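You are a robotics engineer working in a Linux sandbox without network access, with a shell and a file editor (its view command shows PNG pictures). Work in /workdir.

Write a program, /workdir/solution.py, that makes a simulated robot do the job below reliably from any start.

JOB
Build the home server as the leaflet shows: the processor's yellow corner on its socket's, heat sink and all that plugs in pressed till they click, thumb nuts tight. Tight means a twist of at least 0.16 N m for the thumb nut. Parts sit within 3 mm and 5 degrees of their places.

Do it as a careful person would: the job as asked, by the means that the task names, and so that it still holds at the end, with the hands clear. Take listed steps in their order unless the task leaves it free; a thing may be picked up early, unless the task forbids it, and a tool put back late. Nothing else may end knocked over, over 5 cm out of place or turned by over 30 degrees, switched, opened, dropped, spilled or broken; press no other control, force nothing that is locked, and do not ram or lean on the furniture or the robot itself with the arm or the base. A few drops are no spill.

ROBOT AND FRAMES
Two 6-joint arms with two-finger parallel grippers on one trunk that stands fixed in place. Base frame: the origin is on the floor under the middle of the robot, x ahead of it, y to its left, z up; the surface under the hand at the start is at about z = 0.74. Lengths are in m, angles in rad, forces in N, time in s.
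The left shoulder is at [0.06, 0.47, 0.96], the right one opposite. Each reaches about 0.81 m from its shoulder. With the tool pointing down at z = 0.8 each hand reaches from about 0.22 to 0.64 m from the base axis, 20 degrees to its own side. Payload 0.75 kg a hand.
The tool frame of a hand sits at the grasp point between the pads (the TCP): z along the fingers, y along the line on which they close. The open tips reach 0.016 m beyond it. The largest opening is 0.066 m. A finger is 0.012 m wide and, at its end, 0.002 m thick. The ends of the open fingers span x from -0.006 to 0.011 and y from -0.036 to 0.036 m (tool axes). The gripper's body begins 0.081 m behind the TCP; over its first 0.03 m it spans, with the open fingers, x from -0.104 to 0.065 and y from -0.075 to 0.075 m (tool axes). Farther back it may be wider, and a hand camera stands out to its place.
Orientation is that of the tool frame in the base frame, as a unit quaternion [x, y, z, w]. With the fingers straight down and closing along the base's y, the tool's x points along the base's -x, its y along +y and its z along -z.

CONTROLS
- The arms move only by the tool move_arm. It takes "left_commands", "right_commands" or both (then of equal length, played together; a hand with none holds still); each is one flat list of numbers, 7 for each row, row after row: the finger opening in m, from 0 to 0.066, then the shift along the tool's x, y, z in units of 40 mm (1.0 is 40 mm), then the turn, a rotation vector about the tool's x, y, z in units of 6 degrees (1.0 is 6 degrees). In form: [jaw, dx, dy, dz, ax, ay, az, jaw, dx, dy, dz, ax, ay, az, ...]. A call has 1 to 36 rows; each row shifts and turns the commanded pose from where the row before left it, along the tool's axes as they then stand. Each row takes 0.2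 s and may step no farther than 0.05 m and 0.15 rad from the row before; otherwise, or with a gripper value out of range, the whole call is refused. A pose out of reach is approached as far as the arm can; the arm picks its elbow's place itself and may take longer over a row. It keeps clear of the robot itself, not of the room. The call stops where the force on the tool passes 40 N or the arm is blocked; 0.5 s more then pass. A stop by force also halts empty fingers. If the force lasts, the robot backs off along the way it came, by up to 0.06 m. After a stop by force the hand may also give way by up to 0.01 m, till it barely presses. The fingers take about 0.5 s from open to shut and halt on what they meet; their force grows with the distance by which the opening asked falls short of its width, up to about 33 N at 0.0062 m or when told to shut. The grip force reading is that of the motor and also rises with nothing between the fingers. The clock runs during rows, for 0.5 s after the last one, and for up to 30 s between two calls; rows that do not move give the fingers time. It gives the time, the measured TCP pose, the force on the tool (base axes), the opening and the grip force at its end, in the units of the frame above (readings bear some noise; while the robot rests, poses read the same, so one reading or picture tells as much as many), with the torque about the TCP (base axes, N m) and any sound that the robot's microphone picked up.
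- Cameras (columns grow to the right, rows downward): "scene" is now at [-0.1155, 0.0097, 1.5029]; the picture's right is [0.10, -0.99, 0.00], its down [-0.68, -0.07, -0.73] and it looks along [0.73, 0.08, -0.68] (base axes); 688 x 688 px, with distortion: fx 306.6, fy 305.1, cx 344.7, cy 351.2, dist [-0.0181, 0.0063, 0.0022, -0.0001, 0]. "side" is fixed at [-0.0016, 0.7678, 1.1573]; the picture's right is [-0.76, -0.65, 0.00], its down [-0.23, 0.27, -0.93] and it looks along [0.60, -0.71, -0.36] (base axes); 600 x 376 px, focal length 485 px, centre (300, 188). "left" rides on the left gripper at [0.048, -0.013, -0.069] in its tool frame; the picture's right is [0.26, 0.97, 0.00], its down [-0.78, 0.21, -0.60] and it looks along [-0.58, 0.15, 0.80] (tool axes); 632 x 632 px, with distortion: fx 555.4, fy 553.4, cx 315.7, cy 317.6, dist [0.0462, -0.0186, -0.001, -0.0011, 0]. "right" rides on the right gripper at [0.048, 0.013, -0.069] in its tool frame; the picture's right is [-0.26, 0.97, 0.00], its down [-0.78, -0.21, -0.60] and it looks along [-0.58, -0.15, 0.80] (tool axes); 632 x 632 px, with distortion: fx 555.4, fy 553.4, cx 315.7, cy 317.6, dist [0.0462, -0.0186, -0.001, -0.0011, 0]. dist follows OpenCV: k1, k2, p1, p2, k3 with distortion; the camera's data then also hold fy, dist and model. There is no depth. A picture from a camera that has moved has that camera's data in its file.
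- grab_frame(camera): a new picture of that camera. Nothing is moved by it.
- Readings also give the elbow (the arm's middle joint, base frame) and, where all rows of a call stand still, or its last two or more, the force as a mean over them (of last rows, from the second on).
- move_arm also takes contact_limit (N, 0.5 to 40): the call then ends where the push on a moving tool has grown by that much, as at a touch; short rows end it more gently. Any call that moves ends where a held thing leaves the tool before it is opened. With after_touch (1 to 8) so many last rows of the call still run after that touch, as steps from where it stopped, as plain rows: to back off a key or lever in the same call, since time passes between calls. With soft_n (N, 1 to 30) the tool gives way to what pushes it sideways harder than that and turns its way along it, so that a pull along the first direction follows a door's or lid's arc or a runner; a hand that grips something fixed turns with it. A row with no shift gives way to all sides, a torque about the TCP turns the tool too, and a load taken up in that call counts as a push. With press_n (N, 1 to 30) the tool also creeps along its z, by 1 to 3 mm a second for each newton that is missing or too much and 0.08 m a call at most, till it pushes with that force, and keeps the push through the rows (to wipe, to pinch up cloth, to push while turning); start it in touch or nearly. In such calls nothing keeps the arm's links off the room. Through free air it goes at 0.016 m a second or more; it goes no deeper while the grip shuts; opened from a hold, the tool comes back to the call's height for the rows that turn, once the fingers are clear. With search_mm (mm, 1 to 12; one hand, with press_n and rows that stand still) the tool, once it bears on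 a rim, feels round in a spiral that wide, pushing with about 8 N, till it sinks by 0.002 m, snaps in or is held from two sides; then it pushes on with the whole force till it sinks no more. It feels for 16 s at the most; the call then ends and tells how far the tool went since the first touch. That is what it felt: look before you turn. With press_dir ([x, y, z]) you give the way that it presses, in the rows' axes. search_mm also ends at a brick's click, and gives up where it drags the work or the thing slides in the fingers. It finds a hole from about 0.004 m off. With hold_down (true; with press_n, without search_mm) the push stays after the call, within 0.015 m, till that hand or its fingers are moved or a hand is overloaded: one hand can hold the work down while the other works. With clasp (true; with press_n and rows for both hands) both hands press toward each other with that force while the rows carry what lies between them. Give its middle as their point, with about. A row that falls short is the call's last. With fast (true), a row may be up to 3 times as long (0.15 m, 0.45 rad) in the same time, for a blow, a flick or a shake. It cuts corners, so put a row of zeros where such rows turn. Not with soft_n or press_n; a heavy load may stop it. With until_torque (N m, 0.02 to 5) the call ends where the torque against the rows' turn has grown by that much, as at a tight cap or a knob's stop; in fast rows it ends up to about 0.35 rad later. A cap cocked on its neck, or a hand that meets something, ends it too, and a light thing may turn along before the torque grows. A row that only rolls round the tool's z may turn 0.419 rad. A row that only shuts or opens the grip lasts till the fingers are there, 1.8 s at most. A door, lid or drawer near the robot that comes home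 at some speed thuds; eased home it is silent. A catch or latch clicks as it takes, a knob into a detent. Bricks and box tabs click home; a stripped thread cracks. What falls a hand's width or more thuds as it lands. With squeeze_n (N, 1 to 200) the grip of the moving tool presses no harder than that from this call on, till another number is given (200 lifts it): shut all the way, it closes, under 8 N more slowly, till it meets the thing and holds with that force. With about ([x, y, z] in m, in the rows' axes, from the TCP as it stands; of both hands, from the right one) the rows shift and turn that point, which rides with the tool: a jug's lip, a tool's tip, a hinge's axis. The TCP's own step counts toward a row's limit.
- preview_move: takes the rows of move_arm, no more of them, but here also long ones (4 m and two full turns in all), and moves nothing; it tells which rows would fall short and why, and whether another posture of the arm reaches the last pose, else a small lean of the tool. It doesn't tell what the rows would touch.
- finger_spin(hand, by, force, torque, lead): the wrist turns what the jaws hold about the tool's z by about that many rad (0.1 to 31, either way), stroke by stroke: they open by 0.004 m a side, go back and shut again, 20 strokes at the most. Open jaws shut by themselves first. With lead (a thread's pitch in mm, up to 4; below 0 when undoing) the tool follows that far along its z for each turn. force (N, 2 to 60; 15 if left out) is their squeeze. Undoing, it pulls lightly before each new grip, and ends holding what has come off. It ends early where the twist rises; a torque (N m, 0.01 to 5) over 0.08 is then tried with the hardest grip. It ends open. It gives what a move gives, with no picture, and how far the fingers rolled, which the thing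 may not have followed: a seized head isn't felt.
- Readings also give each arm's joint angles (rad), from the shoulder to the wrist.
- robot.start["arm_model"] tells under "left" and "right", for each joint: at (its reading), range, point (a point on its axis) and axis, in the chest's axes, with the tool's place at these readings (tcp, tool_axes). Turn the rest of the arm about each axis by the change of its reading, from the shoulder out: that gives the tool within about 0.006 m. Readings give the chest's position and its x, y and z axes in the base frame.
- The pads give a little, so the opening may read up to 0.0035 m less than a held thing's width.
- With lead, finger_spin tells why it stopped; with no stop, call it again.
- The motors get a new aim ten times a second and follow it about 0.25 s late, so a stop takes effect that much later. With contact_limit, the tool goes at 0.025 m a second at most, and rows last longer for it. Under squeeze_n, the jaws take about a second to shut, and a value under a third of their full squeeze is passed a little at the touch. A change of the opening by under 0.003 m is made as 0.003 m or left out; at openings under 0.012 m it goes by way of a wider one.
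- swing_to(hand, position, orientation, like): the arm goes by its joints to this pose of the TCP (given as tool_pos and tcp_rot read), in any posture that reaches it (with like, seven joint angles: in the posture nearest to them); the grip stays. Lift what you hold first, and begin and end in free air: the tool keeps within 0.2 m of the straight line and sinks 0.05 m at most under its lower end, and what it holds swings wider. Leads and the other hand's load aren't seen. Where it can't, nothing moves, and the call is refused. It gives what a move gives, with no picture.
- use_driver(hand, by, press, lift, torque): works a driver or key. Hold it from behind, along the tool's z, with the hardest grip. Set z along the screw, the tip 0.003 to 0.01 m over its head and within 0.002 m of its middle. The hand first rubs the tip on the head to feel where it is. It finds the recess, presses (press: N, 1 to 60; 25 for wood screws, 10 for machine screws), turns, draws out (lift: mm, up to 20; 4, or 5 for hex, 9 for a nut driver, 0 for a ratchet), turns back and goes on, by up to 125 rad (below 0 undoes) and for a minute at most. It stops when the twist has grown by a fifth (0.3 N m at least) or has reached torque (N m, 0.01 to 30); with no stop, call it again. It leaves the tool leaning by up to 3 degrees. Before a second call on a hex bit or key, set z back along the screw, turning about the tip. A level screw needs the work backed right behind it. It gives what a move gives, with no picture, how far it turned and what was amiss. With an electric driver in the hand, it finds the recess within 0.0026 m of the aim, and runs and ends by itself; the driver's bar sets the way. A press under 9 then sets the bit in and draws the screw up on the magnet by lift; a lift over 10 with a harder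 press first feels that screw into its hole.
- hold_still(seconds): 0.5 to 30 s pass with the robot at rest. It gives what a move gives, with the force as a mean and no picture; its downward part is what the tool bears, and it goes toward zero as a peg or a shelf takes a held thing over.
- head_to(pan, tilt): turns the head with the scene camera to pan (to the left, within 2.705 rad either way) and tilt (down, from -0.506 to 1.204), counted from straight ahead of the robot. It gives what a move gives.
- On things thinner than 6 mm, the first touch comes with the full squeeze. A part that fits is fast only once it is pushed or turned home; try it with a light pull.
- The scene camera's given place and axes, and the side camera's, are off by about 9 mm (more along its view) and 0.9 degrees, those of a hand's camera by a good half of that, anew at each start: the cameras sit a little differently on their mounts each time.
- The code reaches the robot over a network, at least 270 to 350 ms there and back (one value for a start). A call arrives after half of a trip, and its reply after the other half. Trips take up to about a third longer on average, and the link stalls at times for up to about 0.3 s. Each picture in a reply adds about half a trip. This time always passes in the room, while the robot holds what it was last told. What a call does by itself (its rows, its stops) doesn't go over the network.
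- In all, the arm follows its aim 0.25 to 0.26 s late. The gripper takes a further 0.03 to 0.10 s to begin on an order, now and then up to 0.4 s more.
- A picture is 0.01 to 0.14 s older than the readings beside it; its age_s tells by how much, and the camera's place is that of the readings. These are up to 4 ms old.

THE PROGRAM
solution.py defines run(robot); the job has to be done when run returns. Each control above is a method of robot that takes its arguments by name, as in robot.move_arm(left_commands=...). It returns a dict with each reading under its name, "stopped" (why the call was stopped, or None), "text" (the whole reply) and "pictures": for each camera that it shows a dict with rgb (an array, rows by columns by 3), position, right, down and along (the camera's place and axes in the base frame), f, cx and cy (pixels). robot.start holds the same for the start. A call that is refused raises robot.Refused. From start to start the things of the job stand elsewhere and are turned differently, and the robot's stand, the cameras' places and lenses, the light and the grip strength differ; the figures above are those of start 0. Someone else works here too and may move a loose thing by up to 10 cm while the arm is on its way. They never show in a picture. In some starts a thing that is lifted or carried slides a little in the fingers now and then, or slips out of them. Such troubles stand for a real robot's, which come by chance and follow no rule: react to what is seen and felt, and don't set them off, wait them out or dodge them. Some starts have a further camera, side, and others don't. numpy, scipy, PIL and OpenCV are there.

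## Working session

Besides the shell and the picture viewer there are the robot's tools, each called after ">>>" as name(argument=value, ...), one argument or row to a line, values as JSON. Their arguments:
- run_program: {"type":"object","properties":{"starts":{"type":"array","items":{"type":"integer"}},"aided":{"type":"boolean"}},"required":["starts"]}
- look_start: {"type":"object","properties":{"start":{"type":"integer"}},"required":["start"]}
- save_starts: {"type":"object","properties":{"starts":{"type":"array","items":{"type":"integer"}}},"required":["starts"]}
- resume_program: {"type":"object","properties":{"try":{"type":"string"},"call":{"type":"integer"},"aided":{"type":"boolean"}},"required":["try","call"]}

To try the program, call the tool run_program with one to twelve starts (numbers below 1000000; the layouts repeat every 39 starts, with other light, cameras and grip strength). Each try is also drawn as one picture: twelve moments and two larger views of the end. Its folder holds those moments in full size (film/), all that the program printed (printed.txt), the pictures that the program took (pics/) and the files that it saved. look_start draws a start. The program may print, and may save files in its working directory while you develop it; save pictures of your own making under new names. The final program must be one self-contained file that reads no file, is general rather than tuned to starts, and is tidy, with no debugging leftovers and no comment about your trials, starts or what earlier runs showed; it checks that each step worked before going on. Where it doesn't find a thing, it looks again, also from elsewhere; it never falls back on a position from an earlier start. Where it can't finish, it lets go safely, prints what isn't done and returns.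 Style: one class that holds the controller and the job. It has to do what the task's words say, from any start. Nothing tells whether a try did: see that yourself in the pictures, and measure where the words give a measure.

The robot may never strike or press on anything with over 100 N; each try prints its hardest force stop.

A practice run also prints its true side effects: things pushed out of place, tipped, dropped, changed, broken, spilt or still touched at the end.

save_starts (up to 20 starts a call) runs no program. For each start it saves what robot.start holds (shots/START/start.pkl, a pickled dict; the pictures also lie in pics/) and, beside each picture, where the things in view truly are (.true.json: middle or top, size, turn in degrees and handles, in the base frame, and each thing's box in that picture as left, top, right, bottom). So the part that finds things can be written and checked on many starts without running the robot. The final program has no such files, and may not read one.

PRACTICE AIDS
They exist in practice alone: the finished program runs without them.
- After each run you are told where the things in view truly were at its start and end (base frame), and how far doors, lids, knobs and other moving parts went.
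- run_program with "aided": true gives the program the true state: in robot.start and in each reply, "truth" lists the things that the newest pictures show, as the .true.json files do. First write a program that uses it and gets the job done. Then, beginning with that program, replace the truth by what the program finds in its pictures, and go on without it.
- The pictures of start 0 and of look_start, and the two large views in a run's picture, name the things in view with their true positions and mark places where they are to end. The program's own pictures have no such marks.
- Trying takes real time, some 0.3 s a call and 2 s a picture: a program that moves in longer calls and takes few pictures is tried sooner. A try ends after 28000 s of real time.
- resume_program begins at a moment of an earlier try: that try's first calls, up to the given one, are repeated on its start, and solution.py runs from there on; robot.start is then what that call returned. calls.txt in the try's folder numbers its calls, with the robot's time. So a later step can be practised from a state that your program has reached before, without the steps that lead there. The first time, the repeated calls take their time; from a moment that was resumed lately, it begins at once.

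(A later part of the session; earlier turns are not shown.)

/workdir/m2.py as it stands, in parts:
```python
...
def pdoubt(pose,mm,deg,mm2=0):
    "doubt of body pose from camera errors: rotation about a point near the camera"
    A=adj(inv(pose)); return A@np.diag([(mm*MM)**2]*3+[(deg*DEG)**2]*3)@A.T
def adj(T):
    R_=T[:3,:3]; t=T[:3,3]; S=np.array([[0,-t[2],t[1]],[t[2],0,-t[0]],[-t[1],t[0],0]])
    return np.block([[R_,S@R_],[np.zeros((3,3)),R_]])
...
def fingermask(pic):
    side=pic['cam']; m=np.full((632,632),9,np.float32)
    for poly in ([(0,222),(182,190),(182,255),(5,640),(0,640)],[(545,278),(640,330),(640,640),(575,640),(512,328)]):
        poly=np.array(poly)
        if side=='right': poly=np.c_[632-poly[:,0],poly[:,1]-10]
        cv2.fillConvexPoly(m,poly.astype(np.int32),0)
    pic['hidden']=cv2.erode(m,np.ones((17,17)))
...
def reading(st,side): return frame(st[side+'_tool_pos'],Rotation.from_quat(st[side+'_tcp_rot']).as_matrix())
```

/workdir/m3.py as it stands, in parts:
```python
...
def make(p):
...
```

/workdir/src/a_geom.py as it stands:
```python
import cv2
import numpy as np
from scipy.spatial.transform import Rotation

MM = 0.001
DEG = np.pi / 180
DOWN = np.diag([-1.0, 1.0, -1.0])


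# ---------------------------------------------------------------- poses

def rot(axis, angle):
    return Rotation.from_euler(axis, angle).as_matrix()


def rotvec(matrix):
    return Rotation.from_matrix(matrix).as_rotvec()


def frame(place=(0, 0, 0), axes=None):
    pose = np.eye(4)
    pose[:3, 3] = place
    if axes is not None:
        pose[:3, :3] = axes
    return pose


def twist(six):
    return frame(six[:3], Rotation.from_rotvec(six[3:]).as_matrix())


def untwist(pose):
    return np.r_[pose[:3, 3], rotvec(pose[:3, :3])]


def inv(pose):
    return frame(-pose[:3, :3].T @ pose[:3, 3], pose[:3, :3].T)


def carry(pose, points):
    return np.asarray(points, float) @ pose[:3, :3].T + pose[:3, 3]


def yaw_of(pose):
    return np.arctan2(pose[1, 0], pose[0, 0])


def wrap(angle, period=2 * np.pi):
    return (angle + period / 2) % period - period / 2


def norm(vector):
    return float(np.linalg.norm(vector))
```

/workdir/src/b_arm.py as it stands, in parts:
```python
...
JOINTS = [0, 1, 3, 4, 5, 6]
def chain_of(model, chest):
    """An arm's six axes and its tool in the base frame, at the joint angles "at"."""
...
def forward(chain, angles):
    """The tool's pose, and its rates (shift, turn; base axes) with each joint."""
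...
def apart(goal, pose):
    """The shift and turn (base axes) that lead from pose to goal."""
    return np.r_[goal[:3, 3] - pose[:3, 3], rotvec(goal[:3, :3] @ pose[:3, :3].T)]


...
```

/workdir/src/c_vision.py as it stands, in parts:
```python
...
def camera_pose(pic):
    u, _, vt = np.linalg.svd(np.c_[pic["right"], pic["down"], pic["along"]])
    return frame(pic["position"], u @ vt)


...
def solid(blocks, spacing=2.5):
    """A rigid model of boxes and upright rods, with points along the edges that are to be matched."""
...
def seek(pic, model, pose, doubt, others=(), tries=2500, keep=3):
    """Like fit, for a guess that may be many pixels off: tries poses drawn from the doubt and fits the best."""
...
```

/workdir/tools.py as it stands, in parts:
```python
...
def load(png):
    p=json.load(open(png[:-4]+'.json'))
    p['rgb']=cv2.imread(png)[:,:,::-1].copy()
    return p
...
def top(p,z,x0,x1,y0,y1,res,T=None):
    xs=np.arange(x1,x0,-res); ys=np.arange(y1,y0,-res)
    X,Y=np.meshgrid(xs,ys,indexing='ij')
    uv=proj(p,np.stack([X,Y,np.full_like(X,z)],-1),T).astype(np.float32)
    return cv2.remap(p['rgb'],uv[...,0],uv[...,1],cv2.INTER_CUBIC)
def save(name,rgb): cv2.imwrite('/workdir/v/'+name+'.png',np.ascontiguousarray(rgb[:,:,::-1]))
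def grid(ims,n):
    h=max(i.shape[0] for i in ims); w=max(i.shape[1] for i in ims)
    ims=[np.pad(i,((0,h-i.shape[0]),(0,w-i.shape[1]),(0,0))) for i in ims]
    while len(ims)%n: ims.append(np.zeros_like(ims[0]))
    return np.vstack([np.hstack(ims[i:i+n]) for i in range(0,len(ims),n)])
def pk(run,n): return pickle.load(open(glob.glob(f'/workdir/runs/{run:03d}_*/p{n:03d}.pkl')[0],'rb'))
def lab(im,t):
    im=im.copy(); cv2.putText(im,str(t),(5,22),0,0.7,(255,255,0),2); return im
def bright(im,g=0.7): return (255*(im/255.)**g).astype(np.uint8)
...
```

```bash
cd /workdir; cat > a7.py <<'E'
from m3 import *
par,_=pickle.load(open('ch.pkl','rb')); M=solid(make(par))
print({k:round(v,2) for k,v in par.items()})
Tc=frame([0.404,-0.019,0.74],rot('z',-89*DEG))
n=len(glob.glob('runs/007_*/p0*.pkl'))
out=[];prev=None
for i in range(n):
    p=pk(7,i); fingermask(p); C=camera_pose(p)
    if prev is None: T=inv(C)@Tc; f=seek(p,M,T,pdoubt(T,8,2))
    else: T=inv(C)@prev; f=seek(p,M,T,pdoubt(T,2,0.5))
    prev=C@f['pose']
    Ct=Tc@inv(f['pose']); X=inv(reading(p['st'],'left'))@C
    out.append((p['tag'],Ct@inv(X),reading(p['st'],'left'),np.array(p['st']['left_joint angles'])[JOINTS],f['share']))
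pickle.dump(out,open('a7.pkl','wb'))
T0,R0,q0=out[0][1:4]; S=np.array([MM]*3+[DEG]*3)
print(apart(T0,R0)/S)
for tag,T,R_,q,s in out: print(tag,round(s,2),'true',np.round(apart(T,T0)/S,1),'true-read',np.round((apart(T,T0)-apart(R_,R0))/S,1),np.round((q-q0)*1000).astype(int))
E
python3 a7.py
```

```text
{'pz': np.float64(7.85), 'bz': np.float64(16.21), 'bx': np.float64(93.09), 'by': np.float64(83.05), 'px': np.float64(102.19), 'py': np.float64(82.16), 'pr': np.float64(2.82), 'sx': np.float64(-52.08), 'sy': np.float64(-40.01), 'sh': np.float64(21.5), 'sz': np.float64(21.0), 'fz': np.float64(24.03), 'fw': np.float64(2.11), 'fl': np.float64(10.51), 'pinx': np.float64(32.06), 'pinr': np.float64(1.92), 'pinz': np.float64(36.81), 'ux': np.float64(-76.05), 'uy': np.float64(41.08), 'uw': np.float64(4.56), 'ul': np.float64(7.53), 'uz': np.float64(24.25), 'd1': np.float64(-45.04), 'd2': np.float64(-17.02), 'd3': np.float64(11.04), 'd4': np.float64(39.05), 'dy': np.float64(41.08), 'dl': np.float64(38.35), 'dw': np.float64(6.78), 'dz': np.float64(52.08), 'dd': np.float64(6.96), 'dt': np.float64(2.89), 'dbw': np.float64(3.84), 'dbz': np.float64(21.99), 'cx': np.float64(72.11), 'cy': np.float64(41.12), 'nx': np.float64(64.08), 'ny': np.float64(-40.0), 'cl': np.float64(34.36), 'cw': np.float64(5.79), 'cz': np.float64(36.11), 'cd': np.float64(6.99), 'ct': np.float64(1.92), 'cbw': np.float64(2.8), 'cbz': np.float64(21.82), 'm1': np.float64(7.99), 'm2': np.float64(35.04), 'my': np.float64(-39.99), 'ml': np.float64(37.35), 'mw': np.float64(5.83), 'mz': np.float64(32.13), 'md': np.float64(6.97), 'mt': np.float64(1.95), 'mbw': np.float64(2.8), 'mbz': np.float64(21.67)}
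[ -6.76 -14.54   0.04  -0.78  -2.25  -0.2 ]
rest 0.8 true [0. 0. 0. 0. 0. 0.] true-read [0. 0. 0. 0. 0. 0.] [0 0 0 0 0 0]
step0 0.8 true [ 0.1  0.  -0.2  0.  -0.  -0. ] true-read [-0.   0.   0.1  0.  -0.  -0. ] [0 0 0 0 0 0]
step0 0.79 true [ 1.1  0.3 -0.6  0.1 -0.   0.1] true-read [ 0.2 -0.1  0.  -0.  -0.   0. ] [-2  2  0 -2  0  0]
step0 0.79 true [ 0.7  0.2 -1.2  0.2  0.1  0.1] true-read [-0.2 -0.1  0.1 -0.  -0.   0. ] [-2  3 -2 -2  2  0]
step0 0.79 true [ 2.6  0.2 -0.5  0.2  0.1  0.4] true-read [ 0.3 -0.3  0.2 -0.  -0.  -0. ] [-4  5 -7 -2  5  0]
step0 0.79 true [ 3.2  0.8 -1.3  0.2  0.1  0.5] true-read [ 0.1 -0.2  0.1 -0.  -0.  -0. ] [ -5   7 -10  -2   5   0]
step0 0.79 true [ 3.4  0.6 -1.1  0.2  0.1  0.5] true-read [ 0.1 -0.3  0.2 -0.  -0.   0. ] [ -5   9 -10  -2   5   0]
step0 0.79 true [ 3.6  0.6 -1.3  0.2  0.1  0.5] true-read [ 0.2 -0.3  0.1 -0.  -0.   0. ] [ -5   9 -10  -2   5   0]
step0 0.79 true [ 3.6  0.4 -1.4  0.1 -0.   0.5] true-read [ 0.1 -0.4  0.1 -0.  -0.   0. ] [ -5   9 -10  -2   3   0]
step0 0.79 true [ 3.8  0.7 -1.7  0.2  0.1  0.5] true-read [ 0.4 -0.3  0.2 -0.  -0.  -0. ] [-5  9 -9 -2  3  0]
step0 0.79 true [ 3.6  0.6 -1.9  0.2  0.1  0.4] true-read [ 0.4 -0.4  0.1 -0.  -0.  -0. ] [-5  9 -9 -2  3  0]
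step0 0.79 true [ 2.1  2.1 -4.8  0.4  0.2  0.4] true-read [ 0.2  0.1  0.1 -0.  -0.1 -0. ] [-5  9  0 -2  0  0]
step0 0.78 true [ 0.9  2.6 -7.   0.6  0.4  0.4] true-read [ 0.1 -0.2  0.  -0.  -0.1 -0. ] [-4  9  9 -2 -4  4]
step0 0.78 true [ 0.6  2.2 -7.3  0.6  0.4  0.4] true-read [ 0.2 -0.3 -0.2 -0.  -0.  -0. ] [-2  7  9 -2 -4  4]
step0 0.78 true [-1.3  2.1 -8.5  0.8  0.4  0.4] true-read [ 0.2 -0.4 -0.1 -0.  -0.  -0. ] [ 0  7 14 -2 -5  7]
step0 0.78 true [-1.8  2.2 -8.7  0.8  0.4  0.4] true-read [ 0.2 -0.3 -0.1 -0.  -0.  -0. ] [ 2  7 16 -2 -5  9]
step0 0.78 true [-1.8  2.  -8.2  0.7  0.4  0.4] true-read [ 0.3 -0.3  0.3 -0.  -0.  -0. ] [ 2  7 16 -2 -5  9]
step0 0.78 true [-1.9  2.1 -8.1  0.7  0.4  0.4] true-read [ 0.3 -0.2  0.3 -0.  -0.  -0. ] [ 2  5 16 -2 -7  9]
step0 0.78 true [-2.1  2.1 -7.8  0.8  0.4  0.4] true-read [ 0.2 -0.2  0.3 -0.  -0.  -0. ] [ 2  5 16 -2 -5  9]
step0 0.78 true [-2.4  2.1 -7.5  0.8  0.4  0.4] true-read [-0.1 -0.2 -0.  -0.  -0.  -0. ] [ 2  5 16 -2 -5  9]
step0 0.78 true [-2.1  2.  -7.2  0.6  0.4  0.4] true-read [-0.  -0.2 -0.  -0.  -0.  -0. ] [ 2  5 14 -2 -5  9]
step1 0.78 true [-1.6  1.7 -7.2  0.6  0.4  0.4] true-read [ 0.3 -0.3  0.  -0.  -0.  -0. ] [ 2  5 14 -2 -5  9]
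step1 0.78 true [-0.9  2.  -7.   0.6  0.3  0.5] true-read [ 0.2 -0.3 -0.  -0.  -0.  -0. ] [ 0  5 14 -2 -5  9]
step1 0.78 true [-0.9  3.  -8.5  0.6  0.4  0.4] true-read [ 0.2 -0.1  0.1 -0.  -0.  -0. ] [  0   5  21  -2 -11   9]
step1 0.77 true [ -1.    4.1 -10.3   0.9   0.5   0.4] true-read [ 0.2 -0.3 -0.1 -0.  -0.  -0. ] [ -2   3  26  -2 -12   7]
step1 0.77 true [ -1.    4.3 -11.1   0.9   0.5   0.4] true-read [ 0.2 -0.4 -0.1 -0.  -0.  -0. ] [ -2   3  30  -2 -14   7]
step1 0.77 true [ -1.2   5.3 -12.    1.    0.6   0.4] true-read [ 0.4 -0.3 -0.2 -0.  -0.1 -0. ] [ -2   3  33  -2 -16   7]
step1 0.77 true [ -0.9   5.2 -10.8   1.    0.5   0.5] true-read [ 0.2 -0.3 -0.1 -0.  -0.  -0. ] [ -4   2  30  -2 -12   7]
step1 0.77 true [ -0.8   5.1 -10.3   1.    0.5   0.5] true-read [ 0.2 -0.3 -0.1 -0.  -0.1 -0. ] [ -4   2  30  -2 -12   7]
step1 0.77 true [ 0.1  3.9 -7.   0.7  0.4  0.5] true-read [ 0.4 -0.3  0.2 -0.  -0.1 -0. ] [-4  2 21 -2 -7  7]
step1 0.78 true [ 0.1  3.6 -5.6  0.6  0.3  0.5] true-read [ 0.2 -0.2 -0.  -0.  -0.  -0. ] [-4  2 16 -2 -4  7]
step1 0.8 true [ 0.8  2.5 -4.   0.4  0.2  0.6] true-read [ 0.3 -0.2 -0.1 -0.  -0.  -0. ] [-4  2  9 -2 -2  7]
step1 0.79 true [ 1.7  1.  -1.2  0.2 -0.   0.6] true-read [ 0.2 -0.  -0.1 -0.  -0.  -0. ] [-4  3 -3 -2  3  7]
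step1 0.8 true [ 1.8  0.7 -1.1  0.2 -0.   0.6] true-read [ 0.2 -0.  -0.  -0.  -0.  -0. ] [-2  5 -5 -2  5  7]
step1 0.79 true [ 2.4 -0.4 -1.2  0.1 -0.   0.6] true-read [ 0.3 -0.2  0.4 -0.  -0.  -0. ] [ -2  10 -14  -2   9   7]
step1 0.79 true [ 2.6 -1.2 -1.3  0.2 -0.   0.7] true-read [ 0.3 -0.3 -0.  -0.  -0.   0. ] [ -2  14 -19  -2  10   7]
step1 0.8 true [ 2.5 -1.4 -1.2  0.1 -0.   0.6] true-read [ 0.3 -0.2  0.1 -0.  -0.   0. ] [ -2  14 -21  -2  12   7]
step1 0.79 true [ 2.4 -1.7 -1.5  0.1 -0.   0.6] true-read [ 0.2 -0.2  0.1 -0.  -0.   0. ] [ -2  14 -21  -2  10   7]
step1 0.79 true [ 2.1 -1.1 -2.4  0.2 -0.   0.6] true-read [ 0.3 -0.2  0.2 -0.  -0.  -0. ] [ -2  14 -15  -2   7   7]
step1 0.79 true [ 1.8 -0.7 -3.9  0.4  0.1  0.6] true-read [ 0.2 -0.2  0.1 -0.  -0.   0. ] [ -2  14 -12  -2   3   7]
step1 0.78 true [ 1.   0.2 -5.8  0.4  0.2  0.5] true-read [ 0.3 -0.3 -0.1 -0.  -0.   0. ] [-2 14 -5 -2  2  7]
step2 0.78 true [ 0.9  0.4 -5.9  0.5  0.2  0.5] true-read [ 0.3 -0.3 -0.1 -0.  -0.   0. ] [-2 14 -5 -2  2  7]
step2 0.78 true [ 0.8  0.5 -5.9  0.6  0.3  0.5] true-read [ 0.3 -0.3 -0.1 -0.  -0.   0. ] [-2 12 -3 -2  3  7]
step2 0.78 true [ 0.8  0.6 -5.8  0.6  0.3  0.5] true-read [ 0.3 -0.3 -0.1 -0.  -0.   0. ] [-2 12 -3 -2  3  7]
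step2 0.78 true [ 0.6  1.  -5.5  0.6  0.3  0.5] true-read [ 0.3 -0.2  0.1 -0.  -0.   0. ] [-2 12 -3 -2  5  7]
step2 0.79 true [ 0.2  2.  -5.5  0.8  0.4  0.6] true-read [ 0.2 -0.3  0.1 -0.  -0.1  0. ] [-2 12 -3 -2 10  7]
step2 0.79 true [ 0.2  1.9 -5.2  0.9  0.4  0.5] true-read [ 0.2 -0.3  0.1 -0.  -0.1  0. ] [-2 12 -3 -2 10  7]
step2 0.79 true [ 0.4  1.6 -5.2  0.7  0.4  0.5] true-read [ 0.2 -0.2  0.  -0.  -0.   0. ] [-2 10 -3 -2  9  7]
step2 0.79 true [ 0.5  1.4 -5.   0.6  0.3  0.5] true-read [ 0.2 -0.2  0.  -0.  -0.  -0. ] [-2 10 -3 -2  7  7]
step2 0.78 true [ 0.8  0.9 -5.3  0.5  0.2  0.5] true-read [ 0.1 -0.2  0.2 -0.  -0.  -0. ] [-2 10 -2 -2  2  5]
step2 0.78 true [ 0.7  1.  -5.5  0.5  0.2  0.5] true-read [ 0.1 -0.2  0.1 -0.  -0.  -0. ] [-2 10  0 -2  2  5]
step2 0.78 true [ 0.9  0.7 -5.7  0.4  0.2  0.5] true-read [ 0.1  0.  -0.  -0.  -0.  -0. ] [-2 10  0 -2 -2  5]
step2 0.78 true [ 0.5  0.9 -7.1  0.4  0.2  0.4] true-read [-0.1 -0.3 -0.1 -0.  -0.  -0. ] [-2  9  5 -2 -7  5]
step2 0.78 true [ 0.3  1.  -7.2  0.4  0.2  0.4] true-read [-0.2 -0.3 -0.1 -0.  -0.  -0. ] [-2  9  7 -2 -7  5]
step2 0.78 true [ 0.6  0.5 -7.4  0.3  0.1  0.3] true-read [-0.1 -0.3 -0.  -0.  -0.  -0. ] [ -2   9   7  -2 -11   5]
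step2 0.78 true [ 0.6  0.6 -8.3  0.3  0.1  0.3] true-read [ 0.3 -0.3  0.1 -0.  -0.  -0. ] [ -2   9  12  -2 -14   5]
step2 0.78 true [ 0.6  0.8 -8.5  0.3  0.1  0.3] true-read [ 0.4 -0.3  0.1 -0.  -0.  -0. ] [ -2   9  12  -2 -14   7]
step2 0.78 true [ 0.5  1.1 -8.7  0.4  0.2  0.4] true-read [ 0.2 -0.3  0.  -0.  -0.  -0. ] [ -2   9  12  -2 -14   7]
step2 0.77 true [ 0.6  1.2 -8.5  0.4  0.2  0.4] true-read [ 0.3 -0.3  0.1 -0.  -0.  -0. ] [ -2   9  12  -2 -12   7]
step2 0.78 true [ 0.3  2.3 -8.7  0.6  0.3  0.4] true-read [ 0.4 -0.  -0.1 -0.  -0.  -0. ] [-2  9 14 -2 -9  7]
step2 0.78 true [-0.5  2.8 -8.   0.8  0.4  0.4] true-read [ 0.2 -0.2 -0.  -0.  -0.  -0. ] [-2  9 11 -2 -4  7]
dither 0.79 true [  9.3 -11.9 -10.7   0.3   0.    0.4] true-read [ 0.1 -0.1 -0.  -0.  -0.1  0. ] [  -2   80 -111   -2   37   -3]
dither 0.79 true [-27.9  19.5   2.1   0.3   0.2   0.2] true-read [-0.1 -0.1 -0.1 -0.2  0.  -0.2] [  28 -117  197   -7  -66   47]
dither 0.79 true [ 6.9 16.2 -1.2  0.3  0.1  0.3] true-read [ 0.4 -0.1  0.1  0.   0.  -0. ] [-26 -39  74  -2 -31 -14]
dither 0.83 true [ 27.2  21.3 -10.7   0.6   0.2   0.5] true-read [ 0.5 -0.2  0.1  0.1 -0.  -0. ] [-63  -4  40   2 -40 -52]
dither 0.8 true [ 23.5 -26.2   3.4   0.3   0.    0.6] true-read [ 0.5 -0.1  0.2 -0.  -0.1  0.3] [ -11  185 -352    2  171  -35]
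dither 0.8 true [-17.8  22.6  -6.5   0.6   0.3   0.4] true-read [-0.1 -0.2 -0.  -0.1 -0.  -0.2] [  7 -98 196  -7 -82  28]
dither 0.8 true [-11.1  -3.1  -9.1   0.2  -0.    0.3] true-read [ 0.  -0.4 -0.1 -0.1 -0.  -0.1] [ 21  -4  37  -7 -24  32]
dither 0.79 true [-21.4  10.8  -5.3   0.7   0.3   0.3] true-read [-0.2 -0.2 -0.3 -0.1 -0.  -0.1] [ 24 -66 136  -7 -49  42]
dither 0.8 true [ 7.9 -5.6  8.4  0.3 -0.   0.8] true-read [ 0.6 -0.1  0.1 -0.  -0.   0.1] [ -5  37 -96  -2  61  -7]
dither 0.83 true [32.  11.3 -1.4  0.5  0.1  0.9] true-read [ 0.7 -0.2  0.2  0.1 -0.   0.1] [-59  38 -64   2  24 -52]
dither 0.79 true [11.1 -5.7 -6.8  0.1  0.1  0.1] true-read [ 0.2  0.1  0.   0.  -0.   0. ] [-12  56 -78   2  24 -17]
dither 0.79 true [ 13.1   0.7 -15.2   1.    0.6   0.6] true-read [ 0.2 -0.2 -0.2  0.  -0.1  0. ] [-21  56 -50   2  12 -17]
```

```bash
cd /workdir; python3 - <<'E'
import json,glob
for s in range(39):
    th={}
    for f in glob.glob(f'shots/{s}/pics/*.true.json'):
        for t in json.load(open(f))['things']: th.setdefault(t['name'],[]).append(t)
    def g(n):
        if n not in th: return '   --   '
        t=th[n][0]; c=t.get('centre') or t.get('middle'); return '%.3f %6.3f %4s'%(c[0],c[1],t.get('turn',t.get('yaw_deg','?')))
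    if s==0: print(th['server chassis'][0])
    print(s,'cpu',g('processor'),'| hs',g('heat sink'),'| ch',g('server chassis'),'| cov',g('clear cover'), 'side' if glob.glob(f'shots/{s}/pics/*side*') else '')
E
```

```text
{'name': 'server chassis', 'centre': [0.502, 0.087, 0.81], 'size': [0.23, 0.19, 0.14], 'yaw': -87.0, 'tilt': 0, 'foot_top_z': [0.74, 0.88], 'box': [248, 145, 398, 273]}
0 cpu 0.500  0.270    ? | hs 0.400  0.425    ? | ch 0.502  0.087    ? | cov 0.445 -0.193    ? side
1 cpu 0.444  0.131    ? | hs 0.351  0.290    ? | ch 0.458 -0.068    ? | cov 0.394 -0.359    ? side
2 cpu 0.500  0.220    ? | hs 0.400  0.375    ? | ch 0.475  0.040    ? | cov 0.411 -0.280    ? side
3 cpu 0.488  0.231    ? | hs 0.384  0.383    ? | ch 0.501  0.028    ? | cov 0.420 -0.328    ? side
4 cpu 0.442  0.283    ? | hs 0.334  0.432    ? | ch 0.465  0.086    ? | cov 0.411 -0.182    ? side
5 cpu 0.488  0.226    ? | hs 0.389  0.382    ? | ch 0.483  0.034    ? | cov 0.448 -0.274    ? side
6 cpu 0.502  0.129    ? | hs 0.390  0.276    ? | ch 0.455 -0.075    ? | cov 0.455 -0.345    ? side
7 cpu 0.429  0.278    ? | hs 0.331  0.435    ? | ch 0.443  0.079    ? | cov 0.405 -0.211    ? side
8 cpu 0.502  0.230    ? | hs 0.387  0.375    ? | ch 0.435  0.032    ? | cov 0.447 -0.246    ? side
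9 cpu 0.499  0.281    ? | hs 0.392  0.431    ? | ch 0.503  0.076    ? | cov 0.429 -0.227    ? side
10 cpu 0.428  0.233    ? | hs 0.347  0.399    ? | ch 0.382  0.027    ? | cov 0.418 -0.246    ? side
11 cpu 0.500  0.170    ? | hs 0.400  0.325    ? | ch 0.499 -0.020    ? | cov 0.454 -0.284    ? side
12 cpu 0.526  0.224    ? | hs 0.430  0.382    ? | ch 0.532  0.028    ? | cov 0.468 -0.330    ? side
13 cpu 0.483  0.082    ? | hs 0.389  0.241    ? | ch 0.513 -0.132    ? | cov 0.461 -0.400    ? side
14 cpu 0.426  0.122    ? | hs 0.329  0.278    ? | ch 0.432 -0.067    ? | cov 0.374 -0.416    ? side
15 cpu 0.533  0.075    ? | hs 0.439  0.233    ? | ch 0.534 -0.127    ? | cov 0.498 -0.399    ? side
16 cpu 0.450  0.170    ? | hs 0.350  0.325    ? | ch 0.460 -0.017    ? | cov 0.333 -0.318    ? side
17 cpu 0.450  0.120    ? | hs 0.350  0.275    ? | ch 0.465 -0.070    ? | cov 0.376 -0.334    ? side
18 cpu 0.549  0.282    ? | hs 0.444  0.434    ? | ch 0.522  0.076    ? | cov 0.477 -0.196    ? side
19 cpu 0.542  0.229    ? | hs 0.426  0.372    ? | ch 0.488  0.025    ? | cov 0.486 -0.252    ? side
20 cpu 0.451  0.224    ? | hs 0.345  0.374    ? | ch 0.419  0.035    ? | cov 0.360 -0.296    ? side
21 cpu 0.550  0.280    ? | hs 0.434  0.424    ? | ch 0.542  0.078    ? | cov 0.500 -0.198    ? side
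22 cpu 0.428  0.233    ? | hs 0.344  0.397    ? | ch 0.419  0.032    ? | cov 0.408 -0.243    ? side
23 cpu 0.492  0.277    ? | hs 0.384  0.427    ? | ch 0.517  0.072    ? | cov 0.455 -0.195    ? side
24 cpu 0.491  0.272    ? | hs 0.382  0.421    ? | ch 0.472  0.078    ? | cov 0.419 -0.236    ? side
25 cpu 0.436  0.171    ? | hs 0.330  0.322    ? | ch 0.415 -0.024    ? | cov 0.362 -0.305    ? side
26 cpu 0.500  0.170    ? | hs 0.400  0.325    ? | ch 0.461 -0.026    ? | cov 0.458 -0.305    ? side
27 cpu 0.540  0.073    ? | hs 0.443  0.230    ? | ch 0.481 -0.119    ? | cov 0.460 -0.436    ? side
28 cpu 0.523  0.279    ? | hs 0.432  0.439    ? | ch 0.545  0.078    ? | cov 0.505 -0.314    ? side
29 cpu 0.449  0.172    ? | hs 0.346  0.325    ? | ch 0.446 -0.021    ? | cov 0.362 -0.327    ? side
30 cpu 0.500  0.120    ? | hs 0.400  0.275    ? | ch 0.515 -0.070    ? | cov 0.431 -0.398    ? side
31 cpu 0.478  0.227    ? | hs 0.385  0.386    ? | ch 0.518  0.034    ? | cov 0.446 -0.250    ? side
32 cpu 0.428  0.180    ? | hs 0.343  0.344    ? | ch 0.454 -0.019    ? | cov 0.405 -0.295    ? side
33 cpu 0.402  0.082    ? | hs 0.301  0.237    ? | ch 0.379 -0.115    ? | cov 0.346 -0.408    ? side
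34 cpu 0.400  0.170    ? | hs 0.300  0.325    ? | ch 0.377 -0.025    ? | cov 0.330 -0.309    ? side
35 cpu 0.400  0.170    ? | hs 0.300  0.325    ? | ch 0.404 -0.019    ? | cov 0.357 -0.302    ? side
36 cpu 0.502  0.273    ? | hs 0.405  0.430    ? | ch 0.479  0.061    ? | cov 0.462 -0.193    ? side
37 cpu 0.442  0.131    ? | hs 0.334  0.281    ? | ch 0.452 -0.067    ? | cov 0.408 -0.360    ? side
38 cpu 0.446  0.073    ? | hs 0.348  0.229    ? | ch 0.445 -0.125    ? | cov 0.392 -0.428    ? side
```

```bash
cd /workdir; cat > a8.py <<'E'
from m3 import *
import m4,m5
par,_=pickle.load(open('ch.pkl','rb')); M=solid(make(par))
tpar,_=pickle.load(open('tr.pkl','rb')); MT=solid(m4.make(tpar))
Tc=frame([0.404,-0.019,0.74],rot('z',-89*DEG)); Tt=frame([0.4,0.26,0.74],rot('z',-90*DEG))
obs=[]
for run,idx,name,MM_,T0 in [(4,(0,3,4,5,6,14,15,16,17),'c',M,Tc),(6,range(17),'c',M,Tc),(7,(0,61,62,64,65,70),'c',M,Tc),(4,range(18,26),'t',MT,Tt),(4,(3,4,6),'t',MT,Tt),(6,(5,6,7),'t',MT,Tt)]:
    for i in idx:
        p=pk(run,i)
        if p['cam']=='scene': continue
        fingermask(p); C=camera_pose(p); T=inv(C)@T0; f=seek(p,MM_,T,pdoubt(T,8,2))
        if f['share']<0.35: continue
        side=p['cam']
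        obs.append(dict(run=run,i=i,side=side,name=name,pose=f['pose'],info=f['info'],q=np.array(p['st'][side+'_joint angles'])[JOINTS],read=reading(p['st'],side),C=C,share=f['share']))
pickle.dump(obs,open('a8.pkl','wb')); print(len(obs))
E
python3 a8.py
cat > a9.py <<'E'
from m2 import *
from scipy.optimize import least_squares
obs=pickle.load(open('a8.pkl','rb')); st=pickle.load(open('shots/35/start.pkl','rb'))
S=np.array([MM]*3+[DEG]*3)
def lever(ch,q):
    "rough gravity torques"
    T,J=forward(ch,q); ax=J[3:].T
    turns = Rotation.from_rotvec(ch["axis"] * (q - ch["at"])[:, None]).as_matrix(); link=np.eye(4); pts=[]
    for j,t in enumerate(turns):
        pts.append(carry(link,ch['point'][j])); link=link@frame(ch['point'][j]-t@ch['point'][j],t)
    ms=[(0.8,(pts[1]+pts[2])/2,1),(0.7,(pts[2]+pts[4])/2,2),(0.9,pts[4]*0.55+T[:3,3]*0.45,5)]
    return np.array([sum(ax[j]@np.cross(c-pts[j],[0,0,-9.8*m]) for m,c,l in ms if l>=j) for j in range(6)])
for side in('left','right'):
    ch=chain_of(st['arm_model'][side],np.array([0,0,0.96])); O=[o for o in obs if o['side']==side]
    for o in O: o['tau']=lever(ch,o['q']); o['X']=inv(o['read'])@o['C']
    print(side,len(O),'mount',O[0]['X'][:3,3]*1000,np.std([o['X'][:3,3] for o in O],0)*1000)
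    for mode in('off','off+sag','all'):
        def pred(x,o):
            dq=x[:6]*DEG+x[6:12]*DEG*o['tau']
            F=twist(x[27:33]*S)@forward(ch,o['q']+dq)[0]@inv(forward(ch,o['q'])[0])@o['read']@o['X']@twist(x[12:18]*S)
            if o['name']=='c': B=frame([0.404+x[18]*MM,-0.019+x[19]*MM,0.74+x[24]*MM],rot('z',(-89+x[20])*DEG))
            else: B=frame([0.4+x[21]*MM,0.26+x[22]*MM,0.74+x[24]*MM],rot('z',(-90+x[23])*DEG))
            return inv(F)@B
        sig=np.r_[[2]*6,[1 if mode!='off' else 1e-4]*6,[4]*3,[1]*3,0.5,0.5,0.5,3,3,1,0.5,1,1,[5 if mode=='all' else 1e-4]*3,[1 if mode=='all' else 1e-4]*3]
        def res(x):
            r=[]
            for o in O:
                e=untwist(inv(o['pose'])@pred(x,o)); A=adj(inv(o['pose']))
                Cv=np.linalg.inv(o['info']+np.eye(6))*4+A@np.diag((np.array([.3]*3+[.08]*3)*S)**2)@A.T
                r.append(np.linalg.solve(np.linalg.cholesky(Cv),e))
            return np.r_[np.concatenate(r),x/sig]
        s=least_squares(res,np.zeros(33),loss='soft_l1'); x=s.x
        E=np.array([untwist(o['pose']@inv(pred(x,o)))/S for o in O])
        print(mode,'cost',round(s.cost,1),'off',x[:6],'sag',x[6:12],'mount',x[12:18],'obj',x[18:25],'base',x[27:]); print('   rms',np.sqrt((E**2).mean(0)),'med',np.median(abs(E),0))
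    for o,e in zip(O,E): print(o['run'],o['i'],o['name'],round(o['share'],2),e,o['q'],o['tau'])
E
python3 a9.py
```

```text
46
left 25 mount [ 47.49 -11.65 -69.33] [0.49 0.34 0.22]
off cost 22.4 off [ 1.12 -0.17  0.45 -1.86 -1.78  1.02] sag [ 0.  0.  0.  0. -0.  0.] mount [-6.95 -4.69 -3.83  0.06 -0.17 -0.14] obj [ 0.62 -1.29 -0.59  2.82 -1.05 -0.55  0.07] base [-0.  0. -0.  0. -0.  0.]
   rms [0.29 0.4  0.19 0.06 0.06 0.04] med [0.15 0.15 0.14 0.04 0.04 0.03]
off+sag cost 21.9 off [ 1.11 -0.28  0.37 -1.86 -1.79  1.  ] sag [ 0.    0.01  0.04  0.06 -0.05  0.  ] mount [-6.98 -4.74 -3.76  0.06 -0.16 -0.16] obj [ 0.58 -1.13 -0.58  2.66 -0.88 -0.53  0.12] base [-0.  0. -0. -0. -0.  0.]
   rms [0.29 0.41 0.19 0.06 0.06 0.04] med [0.11 0.18 0.14 0.02 0.04 0.02]
all cost 15.6 off [ 0.9  -0.17  0.28 -1.77 -1.77  0.98] sag [-0.   -0.01  0.04 -0.   -0.07 -0.  ] mount [-7.03 -4.56 -3.88  0.07 -0.17 -0.19] obj [ 0.02 -0.01 -0.09 -0.22  0.13 -0.03  0.01] base [-1.5   0.16 -1.32  0.12 -0.06  0.28]
   rms [0.21 0.38 0.19 0.05 0.05 0.04] med [0.08 0.21 0.11 0.03 0.03 0.03]
4 14 c 0.76 [ 0.1  -0.07  0.19 -0.04  0.01  0.  ] [0.97 0.92 0.35 0.07 2.18 0.32] [ 0.    8.64  3.27 -0.04 -0.24 -0.  ]
4 15 c 0.75 [-0.04 -0.06  0.21 -0.02 -0.01 -0.02] [0.97 0.94 0.31 0.05 2.21 0.26] [ 0.    8.67  3.24 -0.03 -0.24 -0.  ]
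4 16 c 0.76 [ 0.07 -0.75  0.35 -0.08  0.02  0.05] [ 0.8   0.34  1.54  0.07  1.21 -0.81] [ 0.    6.58  3.55 -0.05  0.04 -0.  ]
4 17 c 0.71 [-0.25 -0.09 -0.01 -0.02  0.04 -0.  ] [ 0.98  1.06  0.29 -0.05  2.2  -0.2 ] [ 0.    8.97  3.27  0.03 -0.31 -0.  ]
6 10 c 0.71 [ 0.02 -0.95  0.12 -0.1   0.05 -0.06] [0.89 1.11 0.24 0.14 2.   0.61] [ 0.    9.21  3.42 -0.1  -0.16 -0.  ]
6 11 c 0.72 [ 0.06  0.11  0.1   0.01 -0.09 -0.05] [0.96 0.81 1.16 0.   1.19 0.95] [ 0.    8.43  3.38  0.   -0.01 -0.  ]
6 12 c 0.8 [ 0.08 -0.21 -0.11 -0.01 -0.05 -0.04] [ 0.9   0.92  0.84 -0.06  1.3   0.74] [0.   9.05 3.67 0.04 0.06 0.  ]
6 13 c 0.74 [-0.15  0.25 -0.19  0.01 -0.01 -0.02] [ 0.88  1.03  0.66 -0.    1.46 -0.17] [ 0.    9.29  3.65  0.   -0.   -0.  ]
6 14 c 0.76 [-0.07  0.13 -0.23 -0.05 -0.01  0.08] [ 0.93  0.82  1.18  0.    1.16 -0.64] [ 0.    8.43  3.34 -0.   -0.01 -0.  ]
6 15 c 0.76 [ 0.    0.16  0.06  0.03 -0.06  0.06] [ 0.94  0.88  0.93  0.05  1.16 -0.31] [ 0.    8.99  3.72 -0.03  0.14  0.  ]
6 16 c 0.73 [ 0.23  0.2  -0.01 -0.01 -0.03  0.05] [ 0.94  0.88  0.61  0.05  1.5  -0.27] [ 0.    9.05  3.78 -0.04  0.12  0.  ]
7 0 c 0.8 [-0.04 -0.11  0.13 -0.03 -0.02 -0.04] [ 1.04  0.69  1.04 -0.17  1.33  1.07] [0.   8.35 3.69 0.13 0.06 0.  ]
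7 61 c 0.79 [-0.09 -0.02  0.1  -0.    0.02 -0.01] [ 1.04  0.77  0.93 -0.17  1.37  1.06] [0.   8.64 3.7  0.13 0.06 0.  ]
7 62 c 0.79 [-0.08 -0.06  0.27 -0.01  0.05 -0.02] [ 1.07  0.58  1.24 -0.17  1.26  1.11] [0.   7.8  3.62 0.13 0.05 0.  ]
7 64 c 0.83 [ 0.42 -0.22  0.02 -0.02 -0.06 -0.04] [ 0.98  0.69  1.08 -0.16  1.29  1.02] [0.   8.31 3.67 0.12 0.06 0.  ]
7 65 c 0.8 [-0.09 -0.31  0.01 -0.05  0.03 -0.03] [ 1.03  0.88  0.69 -0.16  1.5   1.03] [0.   9.   3.73 0.13 0.06 0.  ]
7 70 c 0.83 [ 0.27 -0.36  0.02 -0.04 -0.01 -0.02] [ 0.98  0.73  0.98 -0.16  1.35  1.02] [0.   8.5  3.71 0.13 0.06 0.  ]
4 18 t 0.57 [ 0.15  0.18 -0.28 -0.01 -0.02 -0.03] [ 0.78  0.19  1.47 -0.38  1.86 -0.82] [ 0.    5.62  3.38  0.28 -0.27  0.  ]
4 19 t 0.68 [-0.02  0.21 -0.03  0.05 -0.03 -0.02] [ 0.24 -0.08  2.03  0.01  1.19 -1.34] [ 0.    4.11  3.41 -0.01 -0.   -0.  ]
4 20 t 0.71 [-0.01  0.22 -0.06 -0.   -0.01 -0.01] [ 0.21  0.21  1.65  0.01  1.28 -2.06] [ 0.    5.91  3.52 -0.01 -0.   -0.  ]
4 21 t 0.65 [ 0.42 -0.15 -0.22  0.02 -0.07  0.03] [ 0.58 -0.25  2.21 -0.01  1.18 -0.2 ] [ 0.    3.07  3.4   0.01 -0.   -0.  ]
4 22 t 0.62 [-0.05  0.57 -0.32  0.08 -0.03  0.01] [0.57 0.45 1.16 0.29 1.97 0.62] [ 0.    6.95  3.34 -0.21 -0.32 -0.  ]
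4 23 t 0.62 [0.02 0.4  0.06 0.08 0.03 0.02] [ 0.91 -0.04  1.98  0.    1.21  0.92] [ 0.    4.36  3.41  0.   -0.01 -0.  ]
4 24 t 0.73 [-0.41  0.97 -0.08  0.14  0.09  0.03] [ 0.92  0.29  1.54 -0.01  1.31  1.71] [0.   6.35 3.56 0.   0.   0.  ]
4 25 t 0.63 [-0.49  0.23 -0.47  0.04  0.12  0.03] [0.77 0.63 0.99 0.   1.52 2.33] [ 0.    8.07  3.67 -0.   -0.   -0.  ]
right 21 mount [ 47.24  11.05 -69.8 ] [0.73 0.54 0.21]
off cost 17.6 off [ 0.15  0.07 -0.32  0.18  0.19 -0.75] sag [ 0.  0.  0.  0. -0.  0.] mount [ 3.35 -3.17 -4.99  0.09  0.84  0.09] obj [ 0.06 -0.    0.06 -0.97  0.1   0.08  0.15] base [-0. -0. -0.  0.  0. -0.]
   rms [0.36 0.51 0.38 0.08 0.06 0.05] med [0.14 0.22 0.2  0.07 0.05 0.02]
off+sag cost 17.0 off [ 0.15  0.05 -0.43  0.19  0.19 -0.76] sag [ 0.    0.    0.04  0.19 -0.1   0.  ] mount [ 3.35 -3.21 -4.98  0.08  0.84  0.1 ] obj [ 0.01 -0.07  0.06 -1.03  0.01  0.08  0.12] base [ 0.  0. -0.  0.  0.  0.]
   rms [0.35 0.5  0.38 0.08 0.06 0.04] med [0.15 0.21 0.19 0.07 0.04 0.02]
all cost 14.2 off [ 0.37 -0.21 -0.25  0.1   0.26 -0.78] sag [ 0.    0.01 -0.02 -0.03 -0.09  0.  ] mount [ 3.37 -3.04 -5.23  0.07  0.8   0.07] obj [ 0.03 -0.01  0.02 -0.74  0.12  0.03  0.01] base [-1.31  0.73 -0.9  -0.02  0.2  -0.31]
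   rms [0.4  0.45 0.37 0.06 0.06 0.04] med [0.18 0.18 0.28 0.05 0.03 0.01]
4 0 c 0.7 [ 0.35 -0.32  0.64 -0.03 -0.14 -0.01] [0.98 0.9  0.27 0.21 2.1  1.06] [ 0.    8.59  3.27 -0.13 -0.09  0.  ]
4 3 c 0.75 [-0.07 -0.01  0.41  0.01  0.02 -0.01] [ 0.78  0.31  1.53  0.01  1.31 -0.79] [ 0.    6.45  3.54 -0.01 -0.    0.  ]
4 4 c 0.78 [-0.67 -0.41  0.4  -0.03  0.13  0.05] [ 1.04  0.28  1.55 -0.01  1.31  0.25] [ 0.    6.3   3.54  0.   -0.01  0.  ]
4 5 c 0.72 [ 0.29 -0.88  0.71 -0.11 -0.03 -0.09] [ 0.73  0.58  1.01 -0.08  1.54 -1.52] [0.   7.87 3.68 0.06 0.01 0.  ]
4 6 c 0.81 [ 0.43 -0.06  0.41 -0.03 -0.07 -0.04] [ 0.56 -0.03  2.13  0.46  0.79 -1.13] [ 0.    4.4   3.38 -0.22  0.14 -0.  ]
6 0 c 0.62 [ 0.04 -0.13  0.24 -0.06  0.   -0.01] [0.83 0.8  0.84 0.2  1.68 0.83] [ 0.    8.57  3.53 -0.15 -0.14  0.  ]
6 1 c 0.74 [-0.07 -0.17 -0.06 -0.04  0.03  0.04] [0.9  0.76 1.21 0.01 1.19 0.89] [ 0.    8.28  3.37 -0.   -0.01  0.  ]
6 2 c 0.7 [ 0.18  0.12 -0.04 -0.   -0.02  0.01] [0.85 0.87 0.94 0.   1.33 0.86] [ 0.    8.82  3.59 -0.    0.01 -0.  ]
6 3 c 0.69 [-0.02 -0.19 -0.28 -0.02 -0.   -0.01] [0.85 0.9  0.91 0.   1.33 0.07] [ 0.    8.89  3.57 -0.   -0.    0.  ]
6 4 c 0.69 [-0.01  0.27 -0.39  0.07 -0.03 -0.03] [ 0.85  0.75  1.23 -0.01  1.18 -0.72] [ 0.    8.24  3.37  0.   -0.01  0.  ]
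6 5 c 0.65 [-0.08  0.09 -0.03  0.09 -0.03 -0.01] [ 0.92  0.89  0.88 -0.    1.36 -0.67] [ 0.    8.92  3.6   0.    0.01 -0.  ]
6 6 c 0.65 [-0.09  0.03  0.06  0.12  0.02 -0.02] [ 0.96  1.18  0.35 -0.    1.61 -0.61] [ 0.    9.56  3.67  0.    0.   -0.  ]
6 7 c 0.66 [-0.11  0.06 -0.04  0.07 -0.   -0.  ] [ 0.97  0.83  1.07  0.    1.25 -0.93] [ 0.    8.6   3.46 -0.   -0.01  0.  ]
6 8 c 0.68 [ 0.18  0.22 -0.12  0.06 -0.03  0.03] [ 1.    0.57  1.57  0.04  0.66 -0.09] [ 0.    7.53  3.37 -0.02  0.27 -0.  ]
6 9 c 0.73 [-0.   -0.08 -0.05  0.02  0.01  0.02] [ 1.17  0.46  1.84 -0.74  0.59  1.41] [0.   6.66 3.02 0.22 0.07 0.  ]
4 3 t 0.71 [-0.94 -0.52 -0.07 -0.09  0.12 -0.01] [ 0.78  0.31  1.53  0.01  1.31 -0.79] [ 0.    6.45  3.54 -0.01 -0.    0.  ]
4 4 t 0.69 [-0.26  1.01 -0.31  0.1   0.05 -0.05] [ 1.04  0.28  1.55 -0.01  1.31  0.25] [ 0.    6.3   3.54  0.   -0.01  0.  ]
4 6 t 0.71 [ 0.78  1.26 -0.83  0.08 -0.06  0.12] [ 0.56 -0.03  2.13  0.46  0.79 -1.13] [ 0.    4.4   3.38 -0.22  0.14 -0.  ]
6 5 t 0.62 [-0.14  0.18 -0.51  0.02 -0.01  0.  ] [ 0.92  0.89  0.88 -0.    1.36 -0.67] [ 0.    8.92  3.6   0.    0.01 -0.  ]
6 6 t 0.6 [ 0.7  -0.12  0.08 -0.05 -0.1  -0.01] [ 0.96  1.18  0.35 -0.    1.61 -0.61] [ 0.    9.56  3.67  0.    0.   -0.  ]
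6 7 t 0.63 [-0.53  0.24 -0.41  0.02  0.09 -0.  ] [ 0.97  0.83  1.07  0.    1.25 -0.93] [ 0.    8.6   3.46 -0.   -0.01  0.  ]
```

```bash
cd /workdir; python3 - <<'E'
from tools import *
ims=[]
for s in (1,6,10,13,15,18,21,24,27,28,33,36):
    p=load(f'shots/{s}/pics/000_scene.png'); ims.append(lab(top(p,0.74,0.1,0.9,-0.85,0.7,0.003),s))
save('m',grid(ims,3))
print({k:v for k,v in p.items() if k!='rgb'})
print({k:v for k,v in pk(7,3).items() if k not in('rgb','truth','st')})
print(set(t['foot_top_z'][0] for s in range(39) for t in json.load(open(f'shots/{s}/pics/000_side.true.json'))['things'] if t['name']=='server chassis'))
for s in (0,1,2,3,4,5):
    st=pickle.load(open(f'shots/{s}/start.pkl','rb')); print(st['chest position'],st['chest axes'],st['head pan, tilt'],st['left_tool_pos'],st['right_tool_pos'])
E
```

```text
{'position': [-0.1295, 0.0045, 1.4831], 'right': [0.0571, -0.9984, 0.0], 'down': [-0.832, -0.0476, -0.5528], 'along': [0.5519, 0.0316, -0.8333], 'f': 284.7, 'cx': 344.7, 'cy': 351.2, 'fy': 283.4, 'dist': [-0.0181, 0.0063, 0.0022, -0.0001, 0], 'model': 'radial', 'age_s': 0.035}
{'position': array([ 3.073e-01, -5.000e-04,  9.657e-01]), 'right': array([-0.2497,  0.9678, -0.0318]), 'down': array([0.6572, 0.1935, 0.7284]), 'along': array([ 0.711 ,  0.1611, -0.6845]), 'f': 555.4, 'cx': 315.7, 'cy': 317.6, 'fy': 553.4, 'dist': array([ 0.0462, -0.0186, -0.001 , -0.0011,  0.    ]), 'model': 'radial', 'age_s': 0.026, 'cam': 'left', 'tag': 'step0'}
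{0.74}
[0.0001, -0.0, 0.9601] [[1.0, -0.0004, 0.0], [0.0004, 1.0, 0.0], [0.0, 0.0, 1.0]] [0.105, 0.754] [0.3887, 0.3419, 1.0362] [0.2861, 0.0168, 0.9546]
[-0.0, -0.0001, 0.9598] [[1.0, 0.0, 0.0], [0.0, 1.0, 0.0], [0.0, 0.0, 1.0]] [-0.094, 0.906] [0.3727, 0.2735, 1.0815] [0.2836, -0.053, 1.0643]
[0.0, 0.0001, 0.96] [[1.0, 0.0, 0.0], [0.0, 1.0, 0.0], [0.0, 0.0, 1.0]] [-0.098, 1.051] [0.3496, 0.354, 1.0839] [0.3484, -0.0414, 0.9547]
[0.0001, 0.0001, 0.9601] [[1.0, 0.0, 0.0], [0.0, 1.0, 0.0], [0.0, 0.0, 1.0]] [-0.086, 0.723] [0.3958, 0.3724, 0.995] [0.3498, -0.024, 0.9842]
[-0.0002, -0.0, 0.9601] [[1.0, -0.0004, 0.0], [0.0004, 1.0, 0.0], [0.0, 0.0, 1.0]] [0.131, 0.942] [0.31, 0.3804, 1.0517] [0.2848, 0.0259, 0.9536]
[-0.0, -0.0001, 0.9601] [[1.0, 0.0, 0.0], [0.0, 1.0, 0.0], [0.0, 0.0, 1.0]] [-0.023, 0.733] [0.3765, 0.3191, 1.0325] [0.3506, -0.0147, 0.9791]
```

View /workdir/v/m.png

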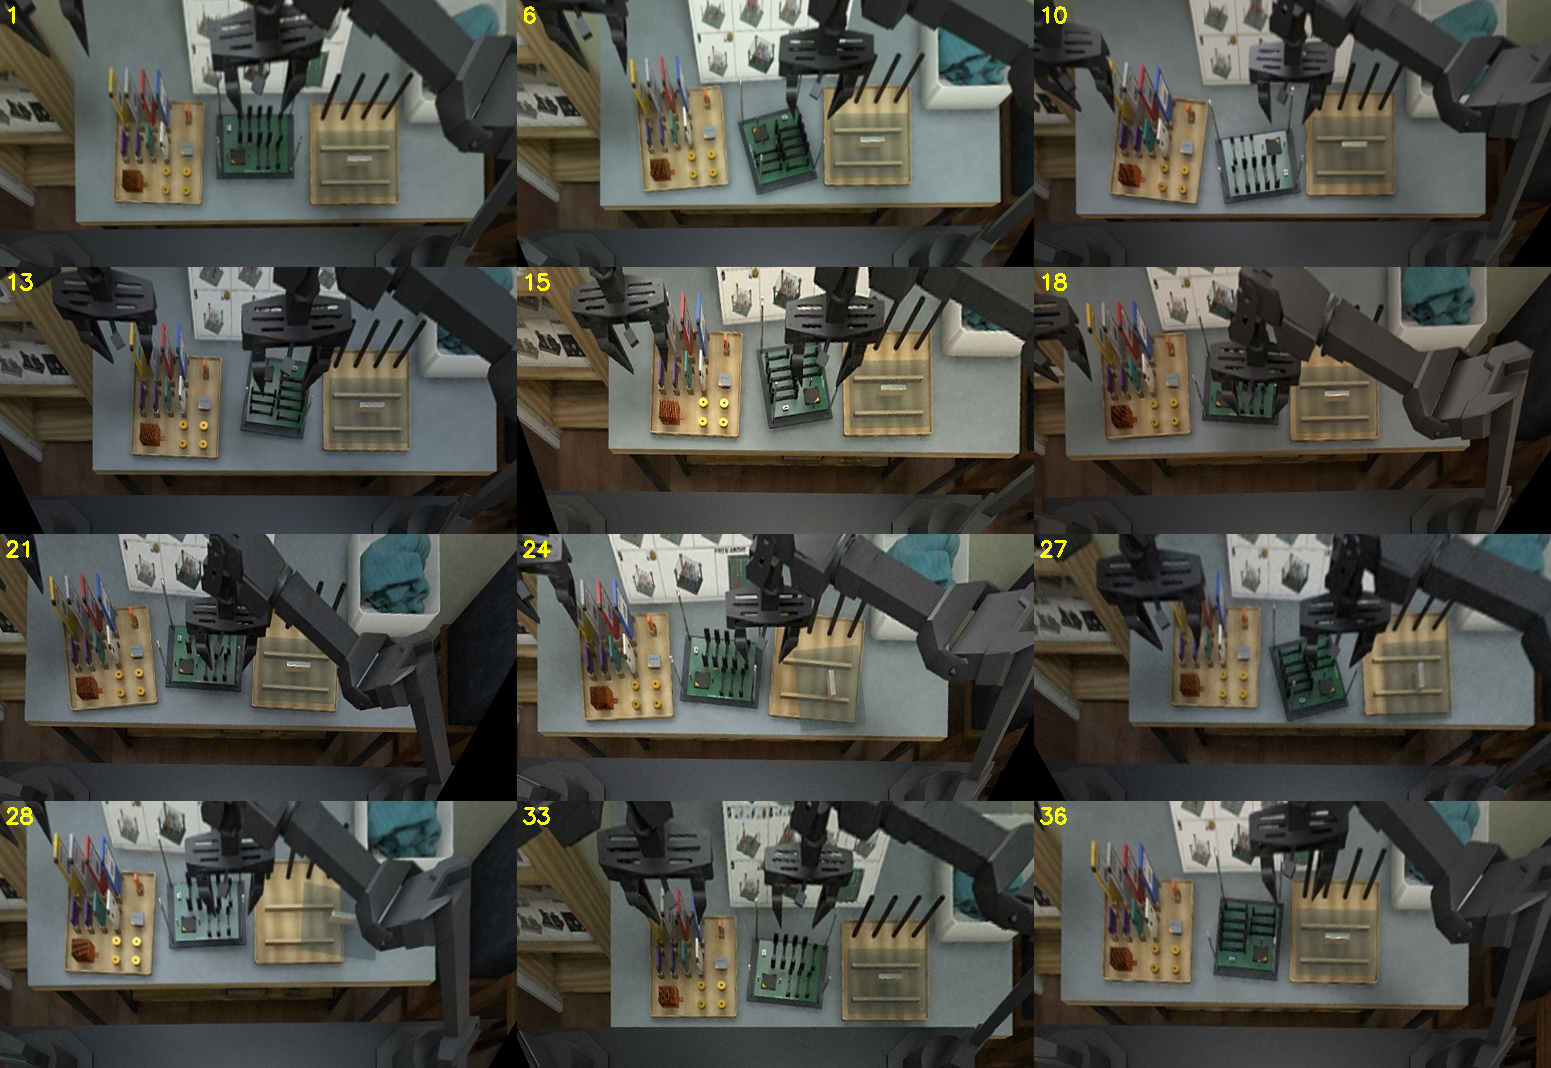

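```bash
cd /workdir; python3 - <<'E'
from tools import *
save('m',grid([lab(bright(pk(6,i)['rgb'],0.5),'%d %s'%(i,pk(6,i)['st']['left_finger_gap'])) for i in range(27,33)],3))
save('m2',grid([lab(bright(pk(6,i)['rgb'],0.6),'%d %s'%(i,pk(6,i)['st'][pk(6,i)['cam']+'_finger_gap'])) for i in (17,18,19,20,21,22)],3))
E
```

```text
(no output)
```

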